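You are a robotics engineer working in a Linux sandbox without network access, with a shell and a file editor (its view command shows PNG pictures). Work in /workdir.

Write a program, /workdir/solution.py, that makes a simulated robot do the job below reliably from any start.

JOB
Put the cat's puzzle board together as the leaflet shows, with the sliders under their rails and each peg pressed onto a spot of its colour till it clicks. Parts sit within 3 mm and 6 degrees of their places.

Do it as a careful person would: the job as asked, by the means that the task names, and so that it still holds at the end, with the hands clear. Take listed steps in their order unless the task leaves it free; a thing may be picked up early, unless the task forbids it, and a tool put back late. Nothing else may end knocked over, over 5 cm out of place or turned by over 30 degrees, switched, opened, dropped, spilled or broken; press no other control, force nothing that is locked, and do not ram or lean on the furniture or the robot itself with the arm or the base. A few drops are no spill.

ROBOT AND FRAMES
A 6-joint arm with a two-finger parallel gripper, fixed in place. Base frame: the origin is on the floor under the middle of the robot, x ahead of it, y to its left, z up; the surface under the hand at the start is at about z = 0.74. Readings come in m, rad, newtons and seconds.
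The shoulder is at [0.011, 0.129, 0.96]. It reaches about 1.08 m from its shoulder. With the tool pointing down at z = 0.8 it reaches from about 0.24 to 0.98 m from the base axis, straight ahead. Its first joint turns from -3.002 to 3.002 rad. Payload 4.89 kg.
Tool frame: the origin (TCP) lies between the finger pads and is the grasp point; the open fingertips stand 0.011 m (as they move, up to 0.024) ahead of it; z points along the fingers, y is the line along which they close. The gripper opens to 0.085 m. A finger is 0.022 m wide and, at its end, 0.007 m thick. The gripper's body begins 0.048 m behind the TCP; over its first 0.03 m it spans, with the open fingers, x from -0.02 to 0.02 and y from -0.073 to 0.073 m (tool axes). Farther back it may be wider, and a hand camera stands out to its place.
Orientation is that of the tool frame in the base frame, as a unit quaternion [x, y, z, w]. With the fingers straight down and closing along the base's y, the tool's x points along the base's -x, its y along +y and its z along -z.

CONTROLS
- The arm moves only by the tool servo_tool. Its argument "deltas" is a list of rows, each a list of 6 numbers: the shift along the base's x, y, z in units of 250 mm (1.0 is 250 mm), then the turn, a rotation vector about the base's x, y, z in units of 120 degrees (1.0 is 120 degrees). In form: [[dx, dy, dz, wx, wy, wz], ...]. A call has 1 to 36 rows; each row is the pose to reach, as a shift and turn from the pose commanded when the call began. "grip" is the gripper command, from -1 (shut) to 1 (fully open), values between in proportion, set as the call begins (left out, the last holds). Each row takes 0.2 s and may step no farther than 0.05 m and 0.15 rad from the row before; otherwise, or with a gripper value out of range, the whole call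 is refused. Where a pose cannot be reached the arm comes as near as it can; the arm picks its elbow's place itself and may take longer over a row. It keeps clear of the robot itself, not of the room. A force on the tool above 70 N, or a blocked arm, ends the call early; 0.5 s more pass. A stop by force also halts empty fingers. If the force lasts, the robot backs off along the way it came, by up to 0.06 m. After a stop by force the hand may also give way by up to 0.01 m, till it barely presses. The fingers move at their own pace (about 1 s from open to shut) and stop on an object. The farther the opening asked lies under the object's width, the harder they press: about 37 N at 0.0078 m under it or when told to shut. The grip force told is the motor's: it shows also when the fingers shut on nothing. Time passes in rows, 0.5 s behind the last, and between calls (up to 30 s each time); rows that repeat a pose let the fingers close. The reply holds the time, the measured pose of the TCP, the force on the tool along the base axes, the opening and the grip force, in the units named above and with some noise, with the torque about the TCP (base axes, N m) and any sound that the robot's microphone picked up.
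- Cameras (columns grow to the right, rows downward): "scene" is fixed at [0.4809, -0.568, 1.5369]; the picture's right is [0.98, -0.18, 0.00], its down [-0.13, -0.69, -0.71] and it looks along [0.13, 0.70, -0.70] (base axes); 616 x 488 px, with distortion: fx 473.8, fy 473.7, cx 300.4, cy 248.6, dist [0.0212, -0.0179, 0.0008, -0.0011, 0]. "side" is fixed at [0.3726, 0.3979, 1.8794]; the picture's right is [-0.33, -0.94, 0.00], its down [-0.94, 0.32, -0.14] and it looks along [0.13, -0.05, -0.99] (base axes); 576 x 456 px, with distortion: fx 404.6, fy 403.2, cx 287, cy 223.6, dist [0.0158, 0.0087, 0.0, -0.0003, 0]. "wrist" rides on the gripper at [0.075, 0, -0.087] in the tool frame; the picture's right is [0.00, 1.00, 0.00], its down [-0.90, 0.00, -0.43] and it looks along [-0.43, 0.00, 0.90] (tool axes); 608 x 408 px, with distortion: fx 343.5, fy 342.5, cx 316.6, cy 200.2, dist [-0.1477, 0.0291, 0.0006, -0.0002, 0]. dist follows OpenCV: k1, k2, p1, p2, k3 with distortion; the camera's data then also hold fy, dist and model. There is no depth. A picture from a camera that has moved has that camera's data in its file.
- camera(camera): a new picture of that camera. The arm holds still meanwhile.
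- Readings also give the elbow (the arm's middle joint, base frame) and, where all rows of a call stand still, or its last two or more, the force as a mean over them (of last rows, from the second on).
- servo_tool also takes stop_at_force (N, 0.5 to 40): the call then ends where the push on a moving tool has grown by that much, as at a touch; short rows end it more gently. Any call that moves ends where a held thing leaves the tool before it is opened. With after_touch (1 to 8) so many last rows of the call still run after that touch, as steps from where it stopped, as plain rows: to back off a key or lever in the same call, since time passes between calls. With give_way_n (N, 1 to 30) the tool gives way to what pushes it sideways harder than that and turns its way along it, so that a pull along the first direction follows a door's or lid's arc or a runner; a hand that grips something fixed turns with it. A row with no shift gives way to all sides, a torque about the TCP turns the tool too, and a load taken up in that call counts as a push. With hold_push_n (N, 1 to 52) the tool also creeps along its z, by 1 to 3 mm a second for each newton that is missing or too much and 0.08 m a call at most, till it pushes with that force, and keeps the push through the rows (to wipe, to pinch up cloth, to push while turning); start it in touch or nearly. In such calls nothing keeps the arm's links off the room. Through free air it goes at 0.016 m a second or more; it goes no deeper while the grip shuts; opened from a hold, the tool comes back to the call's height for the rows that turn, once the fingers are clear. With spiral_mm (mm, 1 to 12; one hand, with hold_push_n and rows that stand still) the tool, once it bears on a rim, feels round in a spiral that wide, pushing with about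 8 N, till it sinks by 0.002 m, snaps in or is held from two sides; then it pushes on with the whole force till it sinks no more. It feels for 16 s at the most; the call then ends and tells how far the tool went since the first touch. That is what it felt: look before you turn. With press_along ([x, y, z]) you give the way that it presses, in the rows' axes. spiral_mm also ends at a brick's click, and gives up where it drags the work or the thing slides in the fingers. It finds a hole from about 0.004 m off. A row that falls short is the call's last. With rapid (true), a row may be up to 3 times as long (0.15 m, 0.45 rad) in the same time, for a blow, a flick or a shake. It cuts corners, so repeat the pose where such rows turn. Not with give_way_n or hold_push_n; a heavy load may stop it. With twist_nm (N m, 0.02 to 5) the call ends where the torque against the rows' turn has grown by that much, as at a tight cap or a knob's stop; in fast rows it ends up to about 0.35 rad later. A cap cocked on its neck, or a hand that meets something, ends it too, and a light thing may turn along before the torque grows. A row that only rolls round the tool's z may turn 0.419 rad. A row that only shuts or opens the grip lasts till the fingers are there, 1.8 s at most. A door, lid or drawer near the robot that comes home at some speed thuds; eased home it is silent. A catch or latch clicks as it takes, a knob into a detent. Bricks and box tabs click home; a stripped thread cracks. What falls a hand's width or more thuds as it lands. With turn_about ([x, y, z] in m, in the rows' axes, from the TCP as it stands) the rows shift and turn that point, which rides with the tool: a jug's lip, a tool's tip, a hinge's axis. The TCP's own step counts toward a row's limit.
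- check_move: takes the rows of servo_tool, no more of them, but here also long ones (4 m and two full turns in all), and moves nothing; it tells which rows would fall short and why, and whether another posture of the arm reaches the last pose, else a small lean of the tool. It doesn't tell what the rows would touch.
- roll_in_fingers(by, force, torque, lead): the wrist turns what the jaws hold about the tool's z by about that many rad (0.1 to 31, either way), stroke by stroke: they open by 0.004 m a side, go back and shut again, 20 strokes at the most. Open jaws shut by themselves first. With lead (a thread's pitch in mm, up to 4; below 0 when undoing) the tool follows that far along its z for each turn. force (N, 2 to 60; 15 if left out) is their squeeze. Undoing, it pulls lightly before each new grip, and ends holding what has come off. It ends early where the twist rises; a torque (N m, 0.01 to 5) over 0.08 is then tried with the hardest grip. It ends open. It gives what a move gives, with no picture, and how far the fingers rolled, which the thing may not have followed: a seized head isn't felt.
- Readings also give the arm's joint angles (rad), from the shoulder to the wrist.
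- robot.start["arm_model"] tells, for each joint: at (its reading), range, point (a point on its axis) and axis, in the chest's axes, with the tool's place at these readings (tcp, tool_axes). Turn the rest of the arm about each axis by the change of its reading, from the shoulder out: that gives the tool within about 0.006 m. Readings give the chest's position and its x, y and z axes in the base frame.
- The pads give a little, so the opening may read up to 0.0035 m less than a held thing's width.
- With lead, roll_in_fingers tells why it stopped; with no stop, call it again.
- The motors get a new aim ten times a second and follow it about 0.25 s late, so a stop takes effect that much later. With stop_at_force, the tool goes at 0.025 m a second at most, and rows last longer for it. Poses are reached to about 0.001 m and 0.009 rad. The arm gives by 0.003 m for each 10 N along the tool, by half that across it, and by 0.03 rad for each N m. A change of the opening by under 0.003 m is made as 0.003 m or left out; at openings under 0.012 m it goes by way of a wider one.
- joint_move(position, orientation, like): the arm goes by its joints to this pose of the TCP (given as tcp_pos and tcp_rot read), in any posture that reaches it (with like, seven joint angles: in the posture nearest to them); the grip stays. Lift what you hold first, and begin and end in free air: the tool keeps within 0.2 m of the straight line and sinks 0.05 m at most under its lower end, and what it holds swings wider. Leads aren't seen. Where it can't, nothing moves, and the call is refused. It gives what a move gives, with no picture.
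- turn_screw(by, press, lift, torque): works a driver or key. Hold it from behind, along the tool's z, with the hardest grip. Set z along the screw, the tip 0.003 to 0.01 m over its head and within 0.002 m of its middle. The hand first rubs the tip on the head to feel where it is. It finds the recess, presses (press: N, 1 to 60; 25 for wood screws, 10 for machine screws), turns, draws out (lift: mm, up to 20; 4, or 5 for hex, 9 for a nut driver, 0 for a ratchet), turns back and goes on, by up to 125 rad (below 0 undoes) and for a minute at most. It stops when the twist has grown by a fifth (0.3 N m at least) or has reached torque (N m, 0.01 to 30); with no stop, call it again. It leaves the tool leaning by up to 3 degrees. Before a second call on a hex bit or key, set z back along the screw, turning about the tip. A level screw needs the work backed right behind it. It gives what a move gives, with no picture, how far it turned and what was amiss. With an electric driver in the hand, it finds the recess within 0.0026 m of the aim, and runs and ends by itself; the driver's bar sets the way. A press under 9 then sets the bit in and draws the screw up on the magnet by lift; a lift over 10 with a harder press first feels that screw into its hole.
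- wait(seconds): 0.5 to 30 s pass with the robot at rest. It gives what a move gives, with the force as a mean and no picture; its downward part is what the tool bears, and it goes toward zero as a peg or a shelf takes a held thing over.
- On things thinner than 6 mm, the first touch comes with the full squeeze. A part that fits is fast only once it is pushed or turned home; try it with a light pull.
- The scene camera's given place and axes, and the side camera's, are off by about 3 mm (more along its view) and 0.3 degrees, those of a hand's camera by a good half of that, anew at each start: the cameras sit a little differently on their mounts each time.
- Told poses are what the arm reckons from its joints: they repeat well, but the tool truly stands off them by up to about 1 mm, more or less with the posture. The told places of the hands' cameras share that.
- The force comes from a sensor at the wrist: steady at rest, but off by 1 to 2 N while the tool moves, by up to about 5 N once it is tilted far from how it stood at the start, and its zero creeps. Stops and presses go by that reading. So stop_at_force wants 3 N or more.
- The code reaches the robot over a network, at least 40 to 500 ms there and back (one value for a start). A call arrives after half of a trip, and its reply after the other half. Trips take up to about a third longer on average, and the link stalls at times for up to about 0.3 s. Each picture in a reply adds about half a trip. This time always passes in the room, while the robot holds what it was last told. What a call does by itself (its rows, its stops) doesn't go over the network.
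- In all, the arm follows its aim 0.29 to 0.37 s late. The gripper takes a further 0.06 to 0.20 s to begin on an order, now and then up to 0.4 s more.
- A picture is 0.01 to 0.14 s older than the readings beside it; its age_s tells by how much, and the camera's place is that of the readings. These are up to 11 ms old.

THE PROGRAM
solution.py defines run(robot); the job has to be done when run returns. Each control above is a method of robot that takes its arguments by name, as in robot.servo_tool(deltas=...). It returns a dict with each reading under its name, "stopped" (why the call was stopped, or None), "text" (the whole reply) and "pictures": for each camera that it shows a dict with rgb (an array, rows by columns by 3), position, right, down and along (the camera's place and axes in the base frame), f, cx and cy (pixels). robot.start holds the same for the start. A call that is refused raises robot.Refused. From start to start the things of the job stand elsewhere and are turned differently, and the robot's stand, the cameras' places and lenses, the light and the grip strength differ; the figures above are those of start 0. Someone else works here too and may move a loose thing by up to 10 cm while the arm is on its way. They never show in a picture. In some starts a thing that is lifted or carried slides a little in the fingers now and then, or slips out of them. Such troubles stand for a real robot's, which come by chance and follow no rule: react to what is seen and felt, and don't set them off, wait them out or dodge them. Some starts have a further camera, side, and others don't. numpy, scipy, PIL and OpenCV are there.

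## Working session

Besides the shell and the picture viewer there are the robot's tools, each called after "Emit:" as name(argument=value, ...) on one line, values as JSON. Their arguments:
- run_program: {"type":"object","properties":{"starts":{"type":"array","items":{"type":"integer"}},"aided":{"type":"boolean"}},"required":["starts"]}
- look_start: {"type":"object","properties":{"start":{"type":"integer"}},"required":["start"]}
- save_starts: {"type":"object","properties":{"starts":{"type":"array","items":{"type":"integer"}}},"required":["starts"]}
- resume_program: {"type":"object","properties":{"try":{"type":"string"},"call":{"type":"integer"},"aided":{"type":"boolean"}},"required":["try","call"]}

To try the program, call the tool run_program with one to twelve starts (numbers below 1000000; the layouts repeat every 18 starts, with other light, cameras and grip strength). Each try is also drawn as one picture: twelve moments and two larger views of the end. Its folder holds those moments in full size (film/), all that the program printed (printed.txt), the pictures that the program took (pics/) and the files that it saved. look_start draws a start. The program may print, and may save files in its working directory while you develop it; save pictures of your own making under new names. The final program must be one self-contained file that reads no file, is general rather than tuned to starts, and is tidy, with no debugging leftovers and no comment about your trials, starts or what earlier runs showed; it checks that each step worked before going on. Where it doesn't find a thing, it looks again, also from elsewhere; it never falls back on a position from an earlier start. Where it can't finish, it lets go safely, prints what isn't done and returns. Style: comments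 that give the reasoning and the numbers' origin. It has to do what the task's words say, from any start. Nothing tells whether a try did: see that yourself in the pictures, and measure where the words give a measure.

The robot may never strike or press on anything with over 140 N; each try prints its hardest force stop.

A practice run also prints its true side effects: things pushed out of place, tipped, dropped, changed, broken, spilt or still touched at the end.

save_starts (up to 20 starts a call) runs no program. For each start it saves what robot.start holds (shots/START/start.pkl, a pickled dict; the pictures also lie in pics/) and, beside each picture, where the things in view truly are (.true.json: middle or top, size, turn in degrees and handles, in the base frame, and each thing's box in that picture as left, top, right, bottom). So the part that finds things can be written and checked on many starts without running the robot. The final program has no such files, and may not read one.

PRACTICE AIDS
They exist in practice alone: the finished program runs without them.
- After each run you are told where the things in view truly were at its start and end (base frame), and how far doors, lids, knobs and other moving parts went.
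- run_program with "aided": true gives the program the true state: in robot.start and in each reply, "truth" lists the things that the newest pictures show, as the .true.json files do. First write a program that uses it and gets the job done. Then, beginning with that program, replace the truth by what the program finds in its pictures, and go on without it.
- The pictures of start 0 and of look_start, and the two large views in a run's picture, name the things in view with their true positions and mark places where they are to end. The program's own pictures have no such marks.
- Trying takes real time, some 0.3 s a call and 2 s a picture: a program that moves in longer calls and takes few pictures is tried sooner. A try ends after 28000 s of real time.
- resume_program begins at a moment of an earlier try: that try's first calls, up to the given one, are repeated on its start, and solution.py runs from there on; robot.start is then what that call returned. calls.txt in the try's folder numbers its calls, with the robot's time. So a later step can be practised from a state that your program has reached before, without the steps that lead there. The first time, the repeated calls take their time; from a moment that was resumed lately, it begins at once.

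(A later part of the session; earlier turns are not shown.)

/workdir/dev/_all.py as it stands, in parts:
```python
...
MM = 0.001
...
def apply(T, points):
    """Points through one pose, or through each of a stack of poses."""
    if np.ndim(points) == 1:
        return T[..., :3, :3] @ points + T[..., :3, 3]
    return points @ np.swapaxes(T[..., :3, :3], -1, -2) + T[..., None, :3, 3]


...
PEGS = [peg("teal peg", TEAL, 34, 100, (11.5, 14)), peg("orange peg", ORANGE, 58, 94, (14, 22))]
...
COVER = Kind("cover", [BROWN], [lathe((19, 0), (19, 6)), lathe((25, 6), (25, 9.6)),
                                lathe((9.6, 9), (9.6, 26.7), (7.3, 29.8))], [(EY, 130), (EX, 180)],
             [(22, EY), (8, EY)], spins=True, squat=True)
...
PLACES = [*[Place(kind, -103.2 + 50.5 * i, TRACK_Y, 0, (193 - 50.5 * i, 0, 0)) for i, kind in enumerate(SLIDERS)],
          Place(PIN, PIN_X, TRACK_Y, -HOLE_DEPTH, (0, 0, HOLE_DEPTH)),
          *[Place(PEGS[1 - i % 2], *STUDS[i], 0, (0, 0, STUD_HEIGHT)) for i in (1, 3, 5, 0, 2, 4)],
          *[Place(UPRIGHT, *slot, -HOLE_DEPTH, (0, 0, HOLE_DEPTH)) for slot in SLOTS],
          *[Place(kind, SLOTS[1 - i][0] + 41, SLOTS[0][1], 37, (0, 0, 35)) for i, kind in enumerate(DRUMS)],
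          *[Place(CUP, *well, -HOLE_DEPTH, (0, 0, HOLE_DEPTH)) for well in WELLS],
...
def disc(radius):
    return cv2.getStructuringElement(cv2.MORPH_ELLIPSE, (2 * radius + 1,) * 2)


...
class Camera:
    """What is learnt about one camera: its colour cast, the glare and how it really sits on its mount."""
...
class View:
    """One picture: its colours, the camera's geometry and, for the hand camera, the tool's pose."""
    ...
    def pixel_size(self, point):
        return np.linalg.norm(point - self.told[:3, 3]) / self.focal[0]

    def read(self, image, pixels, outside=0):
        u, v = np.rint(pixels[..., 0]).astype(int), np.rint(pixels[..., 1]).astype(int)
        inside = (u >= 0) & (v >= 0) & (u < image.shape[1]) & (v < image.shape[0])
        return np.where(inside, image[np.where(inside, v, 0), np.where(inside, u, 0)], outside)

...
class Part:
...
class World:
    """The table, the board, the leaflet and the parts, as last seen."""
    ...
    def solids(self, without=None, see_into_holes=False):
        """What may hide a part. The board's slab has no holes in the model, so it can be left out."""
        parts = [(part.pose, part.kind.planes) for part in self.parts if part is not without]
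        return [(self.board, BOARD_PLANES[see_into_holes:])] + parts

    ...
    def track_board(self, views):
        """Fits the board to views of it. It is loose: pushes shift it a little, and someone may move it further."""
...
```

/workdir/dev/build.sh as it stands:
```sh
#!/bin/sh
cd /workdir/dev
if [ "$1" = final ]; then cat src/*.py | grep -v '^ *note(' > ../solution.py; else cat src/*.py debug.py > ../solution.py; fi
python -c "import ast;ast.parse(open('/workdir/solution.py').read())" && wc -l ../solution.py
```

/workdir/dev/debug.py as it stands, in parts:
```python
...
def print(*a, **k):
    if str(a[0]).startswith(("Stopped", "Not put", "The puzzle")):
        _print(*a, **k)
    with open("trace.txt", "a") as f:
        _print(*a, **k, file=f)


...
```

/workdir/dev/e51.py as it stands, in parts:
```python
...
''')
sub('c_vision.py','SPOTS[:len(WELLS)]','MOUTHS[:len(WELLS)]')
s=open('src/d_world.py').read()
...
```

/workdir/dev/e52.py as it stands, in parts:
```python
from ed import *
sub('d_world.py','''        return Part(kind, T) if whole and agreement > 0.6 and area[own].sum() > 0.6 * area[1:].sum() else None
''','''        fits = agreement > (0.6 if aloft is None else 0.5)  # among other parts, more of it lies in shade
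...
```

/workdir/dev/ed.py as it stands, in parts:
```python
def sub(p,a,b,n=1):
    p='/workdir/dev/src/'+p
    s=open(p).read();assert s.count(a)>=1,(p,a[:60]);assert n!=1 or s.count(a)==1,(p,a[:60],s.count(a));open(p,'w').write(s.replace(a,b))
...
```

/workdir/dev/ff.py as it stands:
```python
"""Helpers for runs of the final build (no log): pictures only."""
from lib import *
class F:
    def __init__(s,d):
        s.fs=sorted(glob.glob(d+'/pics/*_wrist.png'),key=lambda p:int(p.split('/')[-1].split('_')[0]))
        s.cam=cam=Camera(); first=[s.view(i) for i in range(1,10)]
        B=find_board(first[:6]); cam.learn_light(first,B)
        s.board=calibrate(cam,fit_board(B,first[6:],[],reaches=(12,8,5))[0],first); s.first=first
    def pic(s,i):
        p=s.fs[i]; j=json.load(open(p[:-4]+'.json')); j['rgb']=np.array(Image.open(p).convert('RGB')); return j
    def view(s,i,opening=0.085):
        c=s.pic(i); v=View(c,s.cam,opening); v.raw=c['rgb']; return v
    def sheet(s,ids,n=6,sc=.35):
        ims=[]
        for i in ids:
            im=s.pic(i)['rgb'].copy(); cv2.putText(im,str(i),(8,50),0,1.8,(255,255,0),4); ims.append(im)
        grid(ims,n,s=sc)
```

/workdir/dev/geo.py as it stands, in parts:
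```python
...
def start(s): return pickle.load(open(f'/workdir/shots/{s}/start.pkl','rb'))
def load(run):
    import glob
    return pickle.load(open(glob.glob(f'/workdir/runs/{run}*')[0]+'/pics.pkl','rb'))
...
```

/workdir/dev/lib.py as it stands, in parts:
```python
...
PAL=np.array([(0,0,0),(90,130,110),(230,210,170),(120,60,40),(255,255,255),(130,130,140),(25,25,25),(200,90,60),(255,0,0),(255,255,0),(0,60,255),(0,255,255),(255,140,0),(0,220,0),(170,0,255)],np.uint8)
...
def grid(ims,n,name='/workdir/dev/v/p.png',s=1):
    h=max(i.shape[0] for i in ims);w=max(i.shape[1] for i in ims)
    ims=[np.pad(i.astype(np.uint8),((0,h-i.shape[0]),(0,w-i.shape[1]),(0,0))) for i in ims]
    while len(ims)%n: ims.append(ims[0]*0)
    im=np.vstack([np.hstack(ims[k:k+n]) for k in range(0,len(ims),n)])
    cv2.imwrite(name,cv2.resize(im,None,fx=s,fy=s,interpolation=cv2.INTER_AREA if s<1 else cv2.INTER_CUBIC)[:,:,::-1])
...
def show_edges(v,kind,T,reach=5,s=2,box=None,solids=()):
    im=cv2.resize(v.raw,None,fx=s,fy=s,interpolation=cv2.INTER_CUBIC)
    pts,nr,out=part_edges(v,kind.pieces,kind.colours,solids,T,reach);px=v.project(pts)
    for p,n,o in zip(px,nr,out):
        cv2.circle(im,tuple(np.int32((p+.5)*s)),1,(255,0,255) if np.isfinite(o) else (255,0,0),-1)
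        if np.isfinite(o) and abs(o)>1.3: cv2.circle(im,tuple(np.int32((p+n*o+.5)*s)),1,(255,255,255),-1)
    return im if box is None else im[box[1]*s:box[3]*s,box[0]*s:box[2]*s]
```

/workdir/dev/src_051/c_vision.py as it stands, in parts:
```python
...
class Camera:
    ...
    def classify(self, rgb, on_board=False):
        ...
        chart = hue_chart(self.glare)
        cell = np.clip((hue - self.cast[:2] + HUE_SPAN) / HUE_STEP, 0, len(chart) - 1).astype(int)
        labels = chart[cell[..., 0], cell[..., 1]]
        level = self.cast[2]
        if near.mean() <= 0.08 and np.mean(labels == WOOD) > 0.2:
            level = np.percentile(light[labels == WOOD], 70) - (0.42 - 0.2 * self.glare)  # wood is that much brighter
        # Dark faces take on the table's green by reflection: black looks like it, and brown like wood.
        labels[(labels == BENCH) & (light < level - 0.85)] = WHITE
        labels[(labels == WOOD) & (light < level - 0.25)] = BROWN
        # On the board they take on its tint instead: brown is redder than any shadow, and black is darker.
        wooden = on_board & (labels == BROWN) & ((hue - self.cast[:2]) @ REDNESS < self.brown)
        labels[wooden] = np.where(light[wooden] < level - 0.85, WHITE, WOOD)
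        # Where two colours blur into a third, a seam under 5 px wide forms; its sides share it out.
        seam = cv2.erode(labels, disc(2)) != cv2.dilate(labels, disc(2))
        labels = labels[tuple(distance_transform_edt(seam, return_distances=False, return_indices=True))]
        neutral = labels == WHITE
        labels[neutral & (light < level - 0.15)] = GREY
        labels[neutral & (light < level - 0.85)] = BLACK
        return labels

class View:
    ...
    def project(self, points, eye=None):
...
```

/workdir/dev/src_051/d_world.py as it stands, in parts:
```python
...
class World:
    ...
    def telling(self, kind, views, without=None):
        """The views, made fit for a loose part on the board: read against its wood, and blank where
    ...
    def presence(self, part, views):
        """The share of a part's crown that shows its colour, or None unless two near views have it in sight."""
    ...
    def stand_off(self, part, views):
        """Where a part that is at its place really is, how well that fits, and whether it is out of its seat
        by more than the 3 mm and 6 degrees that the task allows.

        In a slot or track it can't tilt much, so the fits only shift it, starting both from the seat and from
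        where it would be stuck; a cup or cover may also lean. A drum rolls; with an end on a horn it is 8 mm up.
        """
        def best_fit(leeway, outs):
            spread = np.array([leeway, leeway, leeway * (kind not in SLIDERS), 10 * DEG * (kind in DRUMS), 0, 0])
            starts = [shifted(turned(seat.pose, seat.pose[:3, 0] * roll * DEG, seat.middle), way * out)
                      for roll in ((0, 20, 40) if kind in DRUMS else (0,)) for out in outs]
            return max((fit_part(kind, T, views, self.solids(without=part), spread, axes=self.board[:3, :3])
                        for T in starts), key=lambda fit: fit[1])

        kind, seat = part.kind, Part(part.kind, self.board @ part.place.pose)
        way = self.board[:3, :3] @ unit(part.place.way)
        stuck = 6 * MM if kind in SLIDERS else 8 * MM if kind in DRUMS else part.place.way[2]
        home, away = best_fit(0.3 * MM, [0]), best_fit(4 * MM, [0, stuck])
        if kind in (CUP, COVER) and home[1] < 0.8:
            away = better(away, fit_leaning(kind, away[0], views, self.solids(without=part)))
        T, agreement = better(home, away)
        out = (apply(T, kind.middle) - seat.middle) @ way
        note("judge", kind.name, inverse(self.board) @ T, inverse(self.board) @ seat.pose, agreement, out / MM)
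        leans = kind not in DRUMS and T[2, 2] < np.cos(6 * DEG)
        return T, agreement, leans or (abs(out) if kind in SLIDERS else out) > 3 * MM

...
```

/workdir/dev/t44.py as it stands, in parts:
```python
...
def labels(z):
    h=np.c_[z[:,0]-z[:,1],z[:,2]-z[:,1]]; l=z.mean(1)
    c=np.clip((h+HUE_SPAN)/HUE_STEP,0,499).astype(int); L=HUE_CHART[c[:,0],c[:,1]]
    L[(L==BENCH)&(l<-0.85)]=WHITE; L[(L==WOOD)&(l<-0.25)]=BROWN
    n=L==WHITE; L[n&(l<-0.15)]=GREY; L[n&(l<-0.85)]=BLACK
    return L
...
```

```bash
cd /workdir/dev; cat > e60.py <<'E'
from ed import *
sub('c_vision.py','''        labels[(labels == WOOD) & (light < level - 0.25)] = BROWN
''','''        labels[(labels == WOOD) & (light < level - 0.25)] = BROWN
        # White takes on the board's tint, and bright white loses the cast, but it stays bluer than any wood.
        labels[(labels == WOOD) & (hue[..., 1] - self.cast[1] > 0.03)] = WHITE
''')
E
cat ed.py; python e60.py; OMP_NUM_THREADS=1 python audit.py "cup,cover,blue slider,stop pin"; cat > y4.py <<'E'
from ff import *
ims=[]
for d in ('../runs/041_start104','../runs/045_start117','../runs/051_start322'):
    f=F(d); B=f.board
    for i in (len(f.fs)-5,len(f.fs)-4):
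        v=f.view(i); w=World(); w.board=B; w.parts=[Part(q.kind,B@q.pose,q) for q in PLACES]; w.track_board([v]); p=w.parts[-1]
        c=v.project(p.middle).astype(int); box=(c[0]-70,c[1]-70,c[0]+70,c[1]+70)
        ims+=[show_edges(v,COVER,p.pose,3,2,box,w.solids(without=p)),cv2.resize(PAL[v.labels][box[1]:box[3],box[0]:box[2]],None,fx=2,fy=2,interpolation=0)]
grid(ims,4)
E
python y4.py
```

```text
def sub(p,a,b,n=1):
    p='/workdir/dev/src/'+p
    s=open(p).read();assert s.count(a)>=1,(p,a[:60]);assert n!=1 or s.count(a)==1,(p,a[:60],s.count(a));open(p,'w').write(s.replace(a,b))
def between(p,a,b,new):
    p='/workdir/dev/src/'+p
    s=open(p).read();i=s.index(a);j=s.index(b,i);open(p,'w').write(s[:i]+new+s[j:])
blue slider    n=24 presence lowest 0.91(117) 0.93(100) 0.93(302) 0.94(102) med 0.97 none 0 | agreement 0.44(323) 0.49(4006) 0.49(105) 0.49(325) 0.52(102) 0.53(112) med 0.65 | out: []
stop pin       n=24 presence lowest 1.00(100) 1.00(102) 1.00(103) 1.00(104) med 1.00 none 0 | agreement 0.57(302) 0.58(110) 0.58(103) 0.59(4006) 0.59(321) 0.60(77777) med 0.63 | out: []
cup            n=49 presence lowest 0.97(104) 0.99(104) 0.99(106) 1.00(100) med 1.00 none 0 | agreement 0.89(104) 0.95(4006) 0.96(106) 0.98(117) 0.98(323) 0.98(105) med 0.99 | out: [('106', 16, [1.4, 1.8, 8.1])]
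cover          n=46 presence lowest 0.98(117) 1.00(100) 1.00(100) 1.00(102) med 1.00 none 0 | agreement 0.48(104) 0.48(322) 0.49(117) 0.51(302) 0.51(100) 0.54(100) med 0.65 | out: []
```

View /workdir/dev/v/p.png

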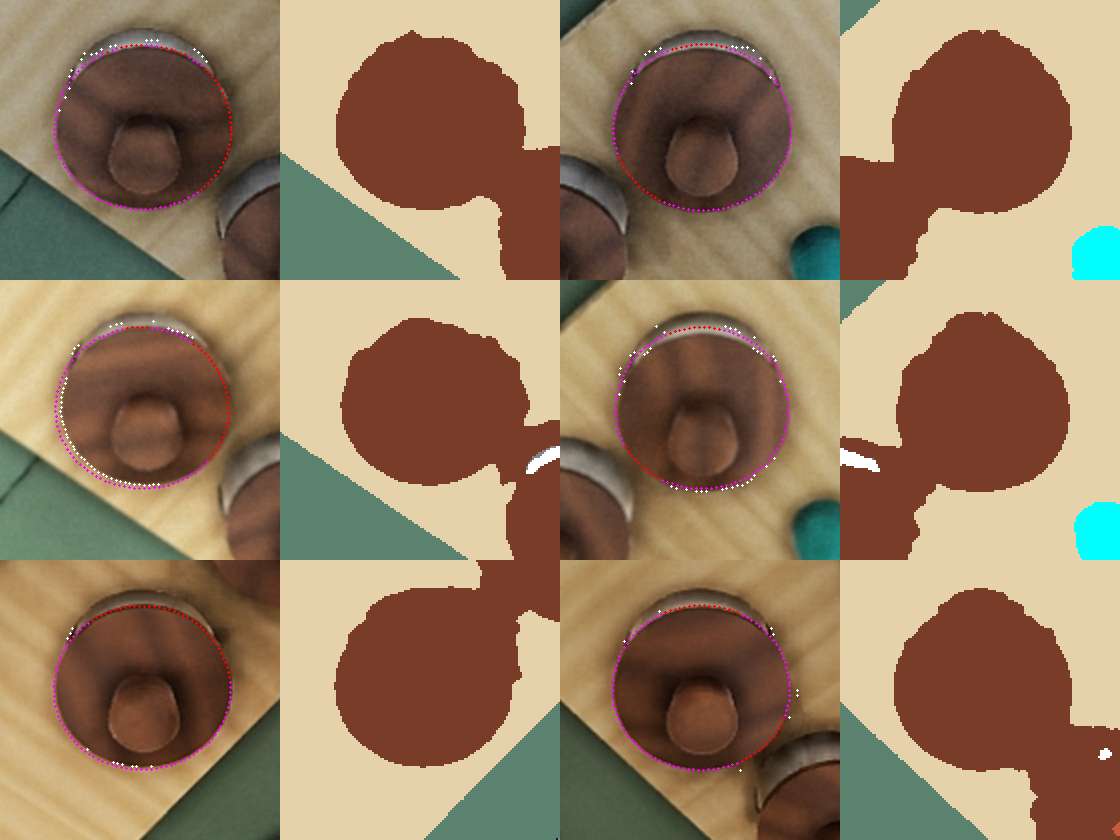

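```bash
cd /workdir/dev; cat > e61.py <<'E'
from ed import *
sub('d_world.py','''        kind, seat = part.kind, Part(part.kind, self.board @ part.place.pose)
''','''        kind, seat = part.kind, Part(part.kind, self.board @ part.place.pose)
        views = self.telling(kind, views, without=part)
''')
E
python e61.py; OMP_NUM_THREADS=1 python audit.py
```

```text
red slider     n=24 presence lowest 0.93(105) 0.94(117) 0.94(318) 0.94(323) med 0.97 none 0 | agreement 0.58(321) 0.61(102) 0.64(105) 0.65(326) 0.65(104) 0.67(117) med 0.71 | out: []
yellow slider  n=25 presence lowest 0.88(117) 0.91(302) 0.93(105) 0.93(102) med 0.96 none 0 | agreement 0.58(103) 0.59(326) 0.60(320) 0.63(105) 0.63(325) 0.65(102) med 0.73 | out: []
blue slider    n=24 presence lowest 0.91(117) 0.93(100) 0.93(302) 0.94(102) med 0.97 none 0 | agreement 0.50(323) 0.50(4006) 0.51(105) 0.53(325) 0.54(321) 0.57(326) med 0.66 | out: []
stop pin       n=24 presence lowest 1.00(100) 1.00(102) 1.00(103) 1.00(104) med 1.00 none 0 | agreement 0.30(112) 0.38(328) 0.45(321) 0.45(77777) 0.47(108) 0.50(100) med 0.53 | out: [('328', 3, [0.1, 0.3, 12.5])]
teal peg       n=74 presence lowest 1.00(100) 1.00(100) 1.00(100) 1.00(102) med 1.00 none 0 | agreement 1.00(100) 1.00(100) 1.00(100) 1.00(102) 1.00(102) 1.00(102) med 1.00 | out: []
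orange peg     n=75 presence lowest 1.00(100) 1.00(100) 1.00(100) 1.00(102) med 1.00 none 0 | agreement 1.00(100) 1.00(100) 1.00(100) 1.00(102) 1.00(102) 1.00(102) med 1.00 | out: []
upright        n=75 presence lowest 0.92(102) 0.93(102) 0.94(103) 0.94(103) med 0.96 none 0 | agreement 0.69(319) 0.74(103) 0.76(103) 0.76(328) 0.76(319) 0.77(103) med 0.85 | out: []
purple drum    n=25 presence lowest 0.96(318) 0.97(102) 0.97(321) 0.97(329) med 0.98 none 0 | agreement 0.76(77777) 0.77(327) 0.78(322) 0.78(105) 0.78(325) 0.78(319) med 0.80 | out: []
green drum     n=23 presence lowest 0.93(322) 0.94(105) 0.95(112) 0.95(103) med 0.98 none 0 | agreement 0.62(324) 0.67(327) 0.71(319) 0.74(302) 0.75(322) 0.76(117) med 0.80 | out: []
cup            n=49 presence lowest 0.97(104) 0.99(104) 0.99(106) 1.00(100) med 1.00 none 0 | agreement 0.86(104) 0.91(110) 0.92(302) 0.94(100) 0.94(4006) 0.94(4006) med 0.99 | out: [('106', 16, [1.5, 1.8, 8.0])]
cover          n=46 presence lowest 0.98(117) 1.00(100) 1.00(100) 1.00(102) med 1.00 none 0 | agreement 0.83(302) 0.83(322) 0.85(104) 0.87(117) 0.87(117) 0.87(110) med 0.93 | out: []
```

```bash
cd /workdir/dev; cat > e62.py <<'E'
from ed import *
sub('d_world.py','''        views = self.telling(kind, views, without=part)
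''','''        if kind is COVER:  # it overhangs its own shadow, which would pass for brown
            views = self.telling(kind, views, without=part)
''')
E
python e62.py; cat > audit2.py <<'E'
"""Margins of the seat checks in the final review (last three pictures of finished runs)."""
from ff import *
from multiprocessing import Pool
def job(d):
    if not os.path.exists(d+'/printed.txt') or 'is put together' not in open(d+'/printed.txt').read(): return None
    f=F(d); B=f.board; n=len(f.fs); vs=[f.view(i) for i in range(n-3,n)]
    w=World(); w.board=B; w.parts=[Part(q.kind,B@q.pose,q) for q in PLACES]; w.track_board(vs); out={}
    for k,p in enumerate(w.parts):
        near=[v for v in vs if v.pixel_size(p.middle)<1.2*MM]; pr=w.presence(p,near)
        T,a,o=(p.pose,1,False) if p.kind in PEGS or pr is None else w.stand_off(p,near)
        out[k]=(pr,a,o,(apply(T,p.kind.middle)-p.middle)*1000)
    return d,out
if __name__=='__main__':
    ds=sorted(sum((glob.glob(f'../runs/{r}_start*') for r in sys.argv[1:]),[]))
    with Pool(2) as p: R=[r for r in p.map(job,ds) if r]
    by={}
    for d,out in R:
        for k,v in out.items(): by.setdefault(PLACES[k].kind.name,[]).append((d.split('start')[-1],k,*v))
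    for name,rows in by.items():
        pr=sorted((r[2],r[0]) for r in rows if r[2] is not None); ag=sorted((r[3],r[0]) for r in rows)
        print(f'{name:14} n={len(rows)} presence',' '.join(f'{a:.2f}({b})' for a,b in pr[:3]),f'none {len(rows)-len(pr)} | agreement',' '.join(f'{a:.2f}({b})' for a,b in ag[:5]),f'med {np.median([a for a,_ in ag]):.2f}','| out:',[(r[0],r[1],round(r[3],2),r[5].round(1).tolist()) for r in rows if r[4]])
E
OMP_NUM_THREADS=1 python audit2.py 041 045 051
```

```text
red slider     n=21 presence 0.96(112) 0.97(325) 0.97(328) none 0 | agreement 0.60(105) 0.60(319) 0.63(302) 0.68(110) 0.69(329) med 0.75 | out: []
yellow slider  n=21 presence 0.96(104) 0.96(100) 0.96(117) none 0 | agreement 0.62(321) 0.64(110) 0.69(326) 0.69(105) 0.72(320) med 0.84 | out: []
blue slider    n=21 presence 0.96(325) 0.97(100) 0.97(102) none 0 | agreement 0.65(319) 0.67(328) 0.76(103) 0.77(323) 0.77(325) med 0.78 | out: []
stop pin       n=21 presence 0.92(327) 0.95(324) 0.96(103) none 0 | agreement 0.57(103) 0.59(319) 0.59(327) 0.60(324) 0.64(108) med 0.66 | out: []
teal peg       n=63 presence 0.98(103) 1.00(100) 1.00(100) none 0 | agreement 1.00(100) 1.00(100) 1.00(100) 1.00(102) 1.00(102) med 1.00 | out: []
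orange peg     n=63 presence 0.97(323) 0.99(108) 1.00(100) none 0 | agreement 1.00(100) 1.00(100) 1.00(100) 1.00(102) 1.00(102) med 1.00 | out: []
upright        n=63 presence 0.91(103) 0.92(324) 0.92(319) none 15 | agreement 0.40(110) 0.42(103) 0.42(104) 0.43(112) 0.44(326) med 0.74 | out: []
purple drum    n=21 presence 0.95(302) 0.96(322) 0.96(326) none 0 | agreement 0.70(102) 0.73(100) 0.73(325) 0.78(117) 0.78(327) med 0.82 | out: []
green drum     n=21 presence 0.92(329) 0.93(328) 0.94(326) none 0 | agreement 0.67(320) 0.67(326) 0.68(105) 0.69(324) 0.70(112) med 0.74 | out: []
cup            n=42 presence  none 42 | agreement 1.00(100) 1.00(100) 1.00(102) 1.00(102) 1.00(103) med 1.00 | out: []
cover          n=42 presence 0.90(117) 0.93(117) 0.95(302) none 0 | agreement 0.80(103) 0.84(117) 0.85(325) 0.85(323) 0.86(104) med 0.91 | out: []
```

```bash
cd /workdir/dev; ls ../shots | wc -l; ls ../shots/200 ../shots/200/pics; cat > y5.py <<'E'
from ff import *
rows=[]
for d in sorted(glob.glob('../shots/*'),key=lambda d:int(d.split('/')[-1])):
    try: s=pickle.load(open(d+'/start.pkl','rb'))
    except Exception: continue
    c=Camera(); c.cast=np.array([9,9,9.]) ; rgb=s['pictures']['wrist']['rgb']
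    try: v=View(s['pictures']['wrist'],c,0.085)
    except Exception as e: continue
    if c.cast[0]>5: continue
    g=cv2.cvtColor(rgb,cv2.COLOR_RGB2GRAY).astype(np.float32); m=cv2.erode((v.labels==BENCH).astype(np.uint8),disc(4))>0
    noise=np.median(abs(g-cv2.GaussianBlur(g,(0,0),1.5))[m])*1.48
    gx=np.hypot(cv2.Sobel(g,-1,1,0),cv2.Sobel(g,-1,0,1)); g2=cv2.GaussianBlur(g,(0,0),2); gy=np.hypot(cv2.Sobel(g2,-1,1,0),cv2.Sobel(g2,-1,0,1)); e=gy>np.percentile(gy,99)
    rows.append((int(d.split('/')[-1]),*c.cast,noise,np.percentile(gx[e],90)/np.percentile(gy[e],90)))
R=np.array(rows); print(len(R)); 
for name,key in (('red',R[:,1]),('blue',R[:,2]),('level',R[:,3]),('noise',R[:,4]),('sharp',R[:,5]),('blue-red',R[:,2]-R[:,1]),('magenta',R[:,2]+R[:,1]),('cool&bright',R[:,2]-R[:,1]+.5*R[:,3]),('warm&bright',-R[:,2]+R[:,1]+.5*R[:,3])):
    o=np.argsort(key); print(f'{name:12}','low',' '.join(f'{int(R[i,0])}:{key[i]:.2f}' for i in o[:5]),'| high',' '.join(f'{int(R[i,0])}:{key[i]:.2f}' for i in o[::-1][:5]))
E
python y5.py
```

```text
118
../shots/200:
pics
start.pkl

../shots/200/pics:
000_scene.json
000_scene.png
000_scene.true.json
000_side.json
000_side.png
000_side.true.json
000_wrist.json
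000_wrist.png
000_wrist.true.json
117
red          low 276:-0.33 104:-0.31 298:-0.31 210:-0.30 258:-0.30 | high 214:-0.11 256:-0.12 208:-0.12 116:-0.14 287:-0.14
blue         low 8:-0.25 283:-0.24 254:-0.23 229:-0.23 12:-0.23 | high 295:-0.03 271:-0.05 205:-0.05 0:-0.05 217:-0.06
level        low 276:4.64 104:4.65 253:4.69 283:4.70 202:4.71 | high 263:5.20 247:5.18 234:5.17 231:5.15 204:5.12
noise        low 217:0.75 289:0.75 215:0.81 1:0.82 258:0.82 | high 280:2.51 281:2.51 238:2.43 14:2.40 265:2.40
sharp        low 259:1.81 11:1.83 240:1.85 276:1.88 237:1.90 | high 280:2.90 116:2.89 2:2.86 282:2.85 7:2.82
blue-red     low 8:-0.09 214:-0.08 254:-0.06 213:-0.06 208:-0.06 | high 295:0.24 271:0.24 104:0.23 205:0.23 0:0.22
magenta      low 253:-0.49 283:-0.46 276:-0.45 229:-0.44 243:-0.42 | high 234:-0.25 217:-0.25 116:-0.25 256:-0.26 244:-0.27
cool&bright  low 254:2.30 283:2.32 216:2.33 206:2.34 229:2.38 | high 263:2.79 295:2.76 0:2.75 231:2.72 205:2.72
warm&bright  low 104:2.09 276:2.12 210:2.19 17:2.20 227:2.22 | high 214:2.64 208:2.59 287:2.57 8:2.57 250:2.56
```

```bash
cd /workdir/dev; ./build.sh; rm -rf ../runs/03[6-9]*/pics ../runs/04[0-4]*/film 2>/dev/null; ls keep4006 keep77777 | head -3
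```

```text
2165 ../solution.py
keep4006:
754_wrist.json
754_wrist.png
```

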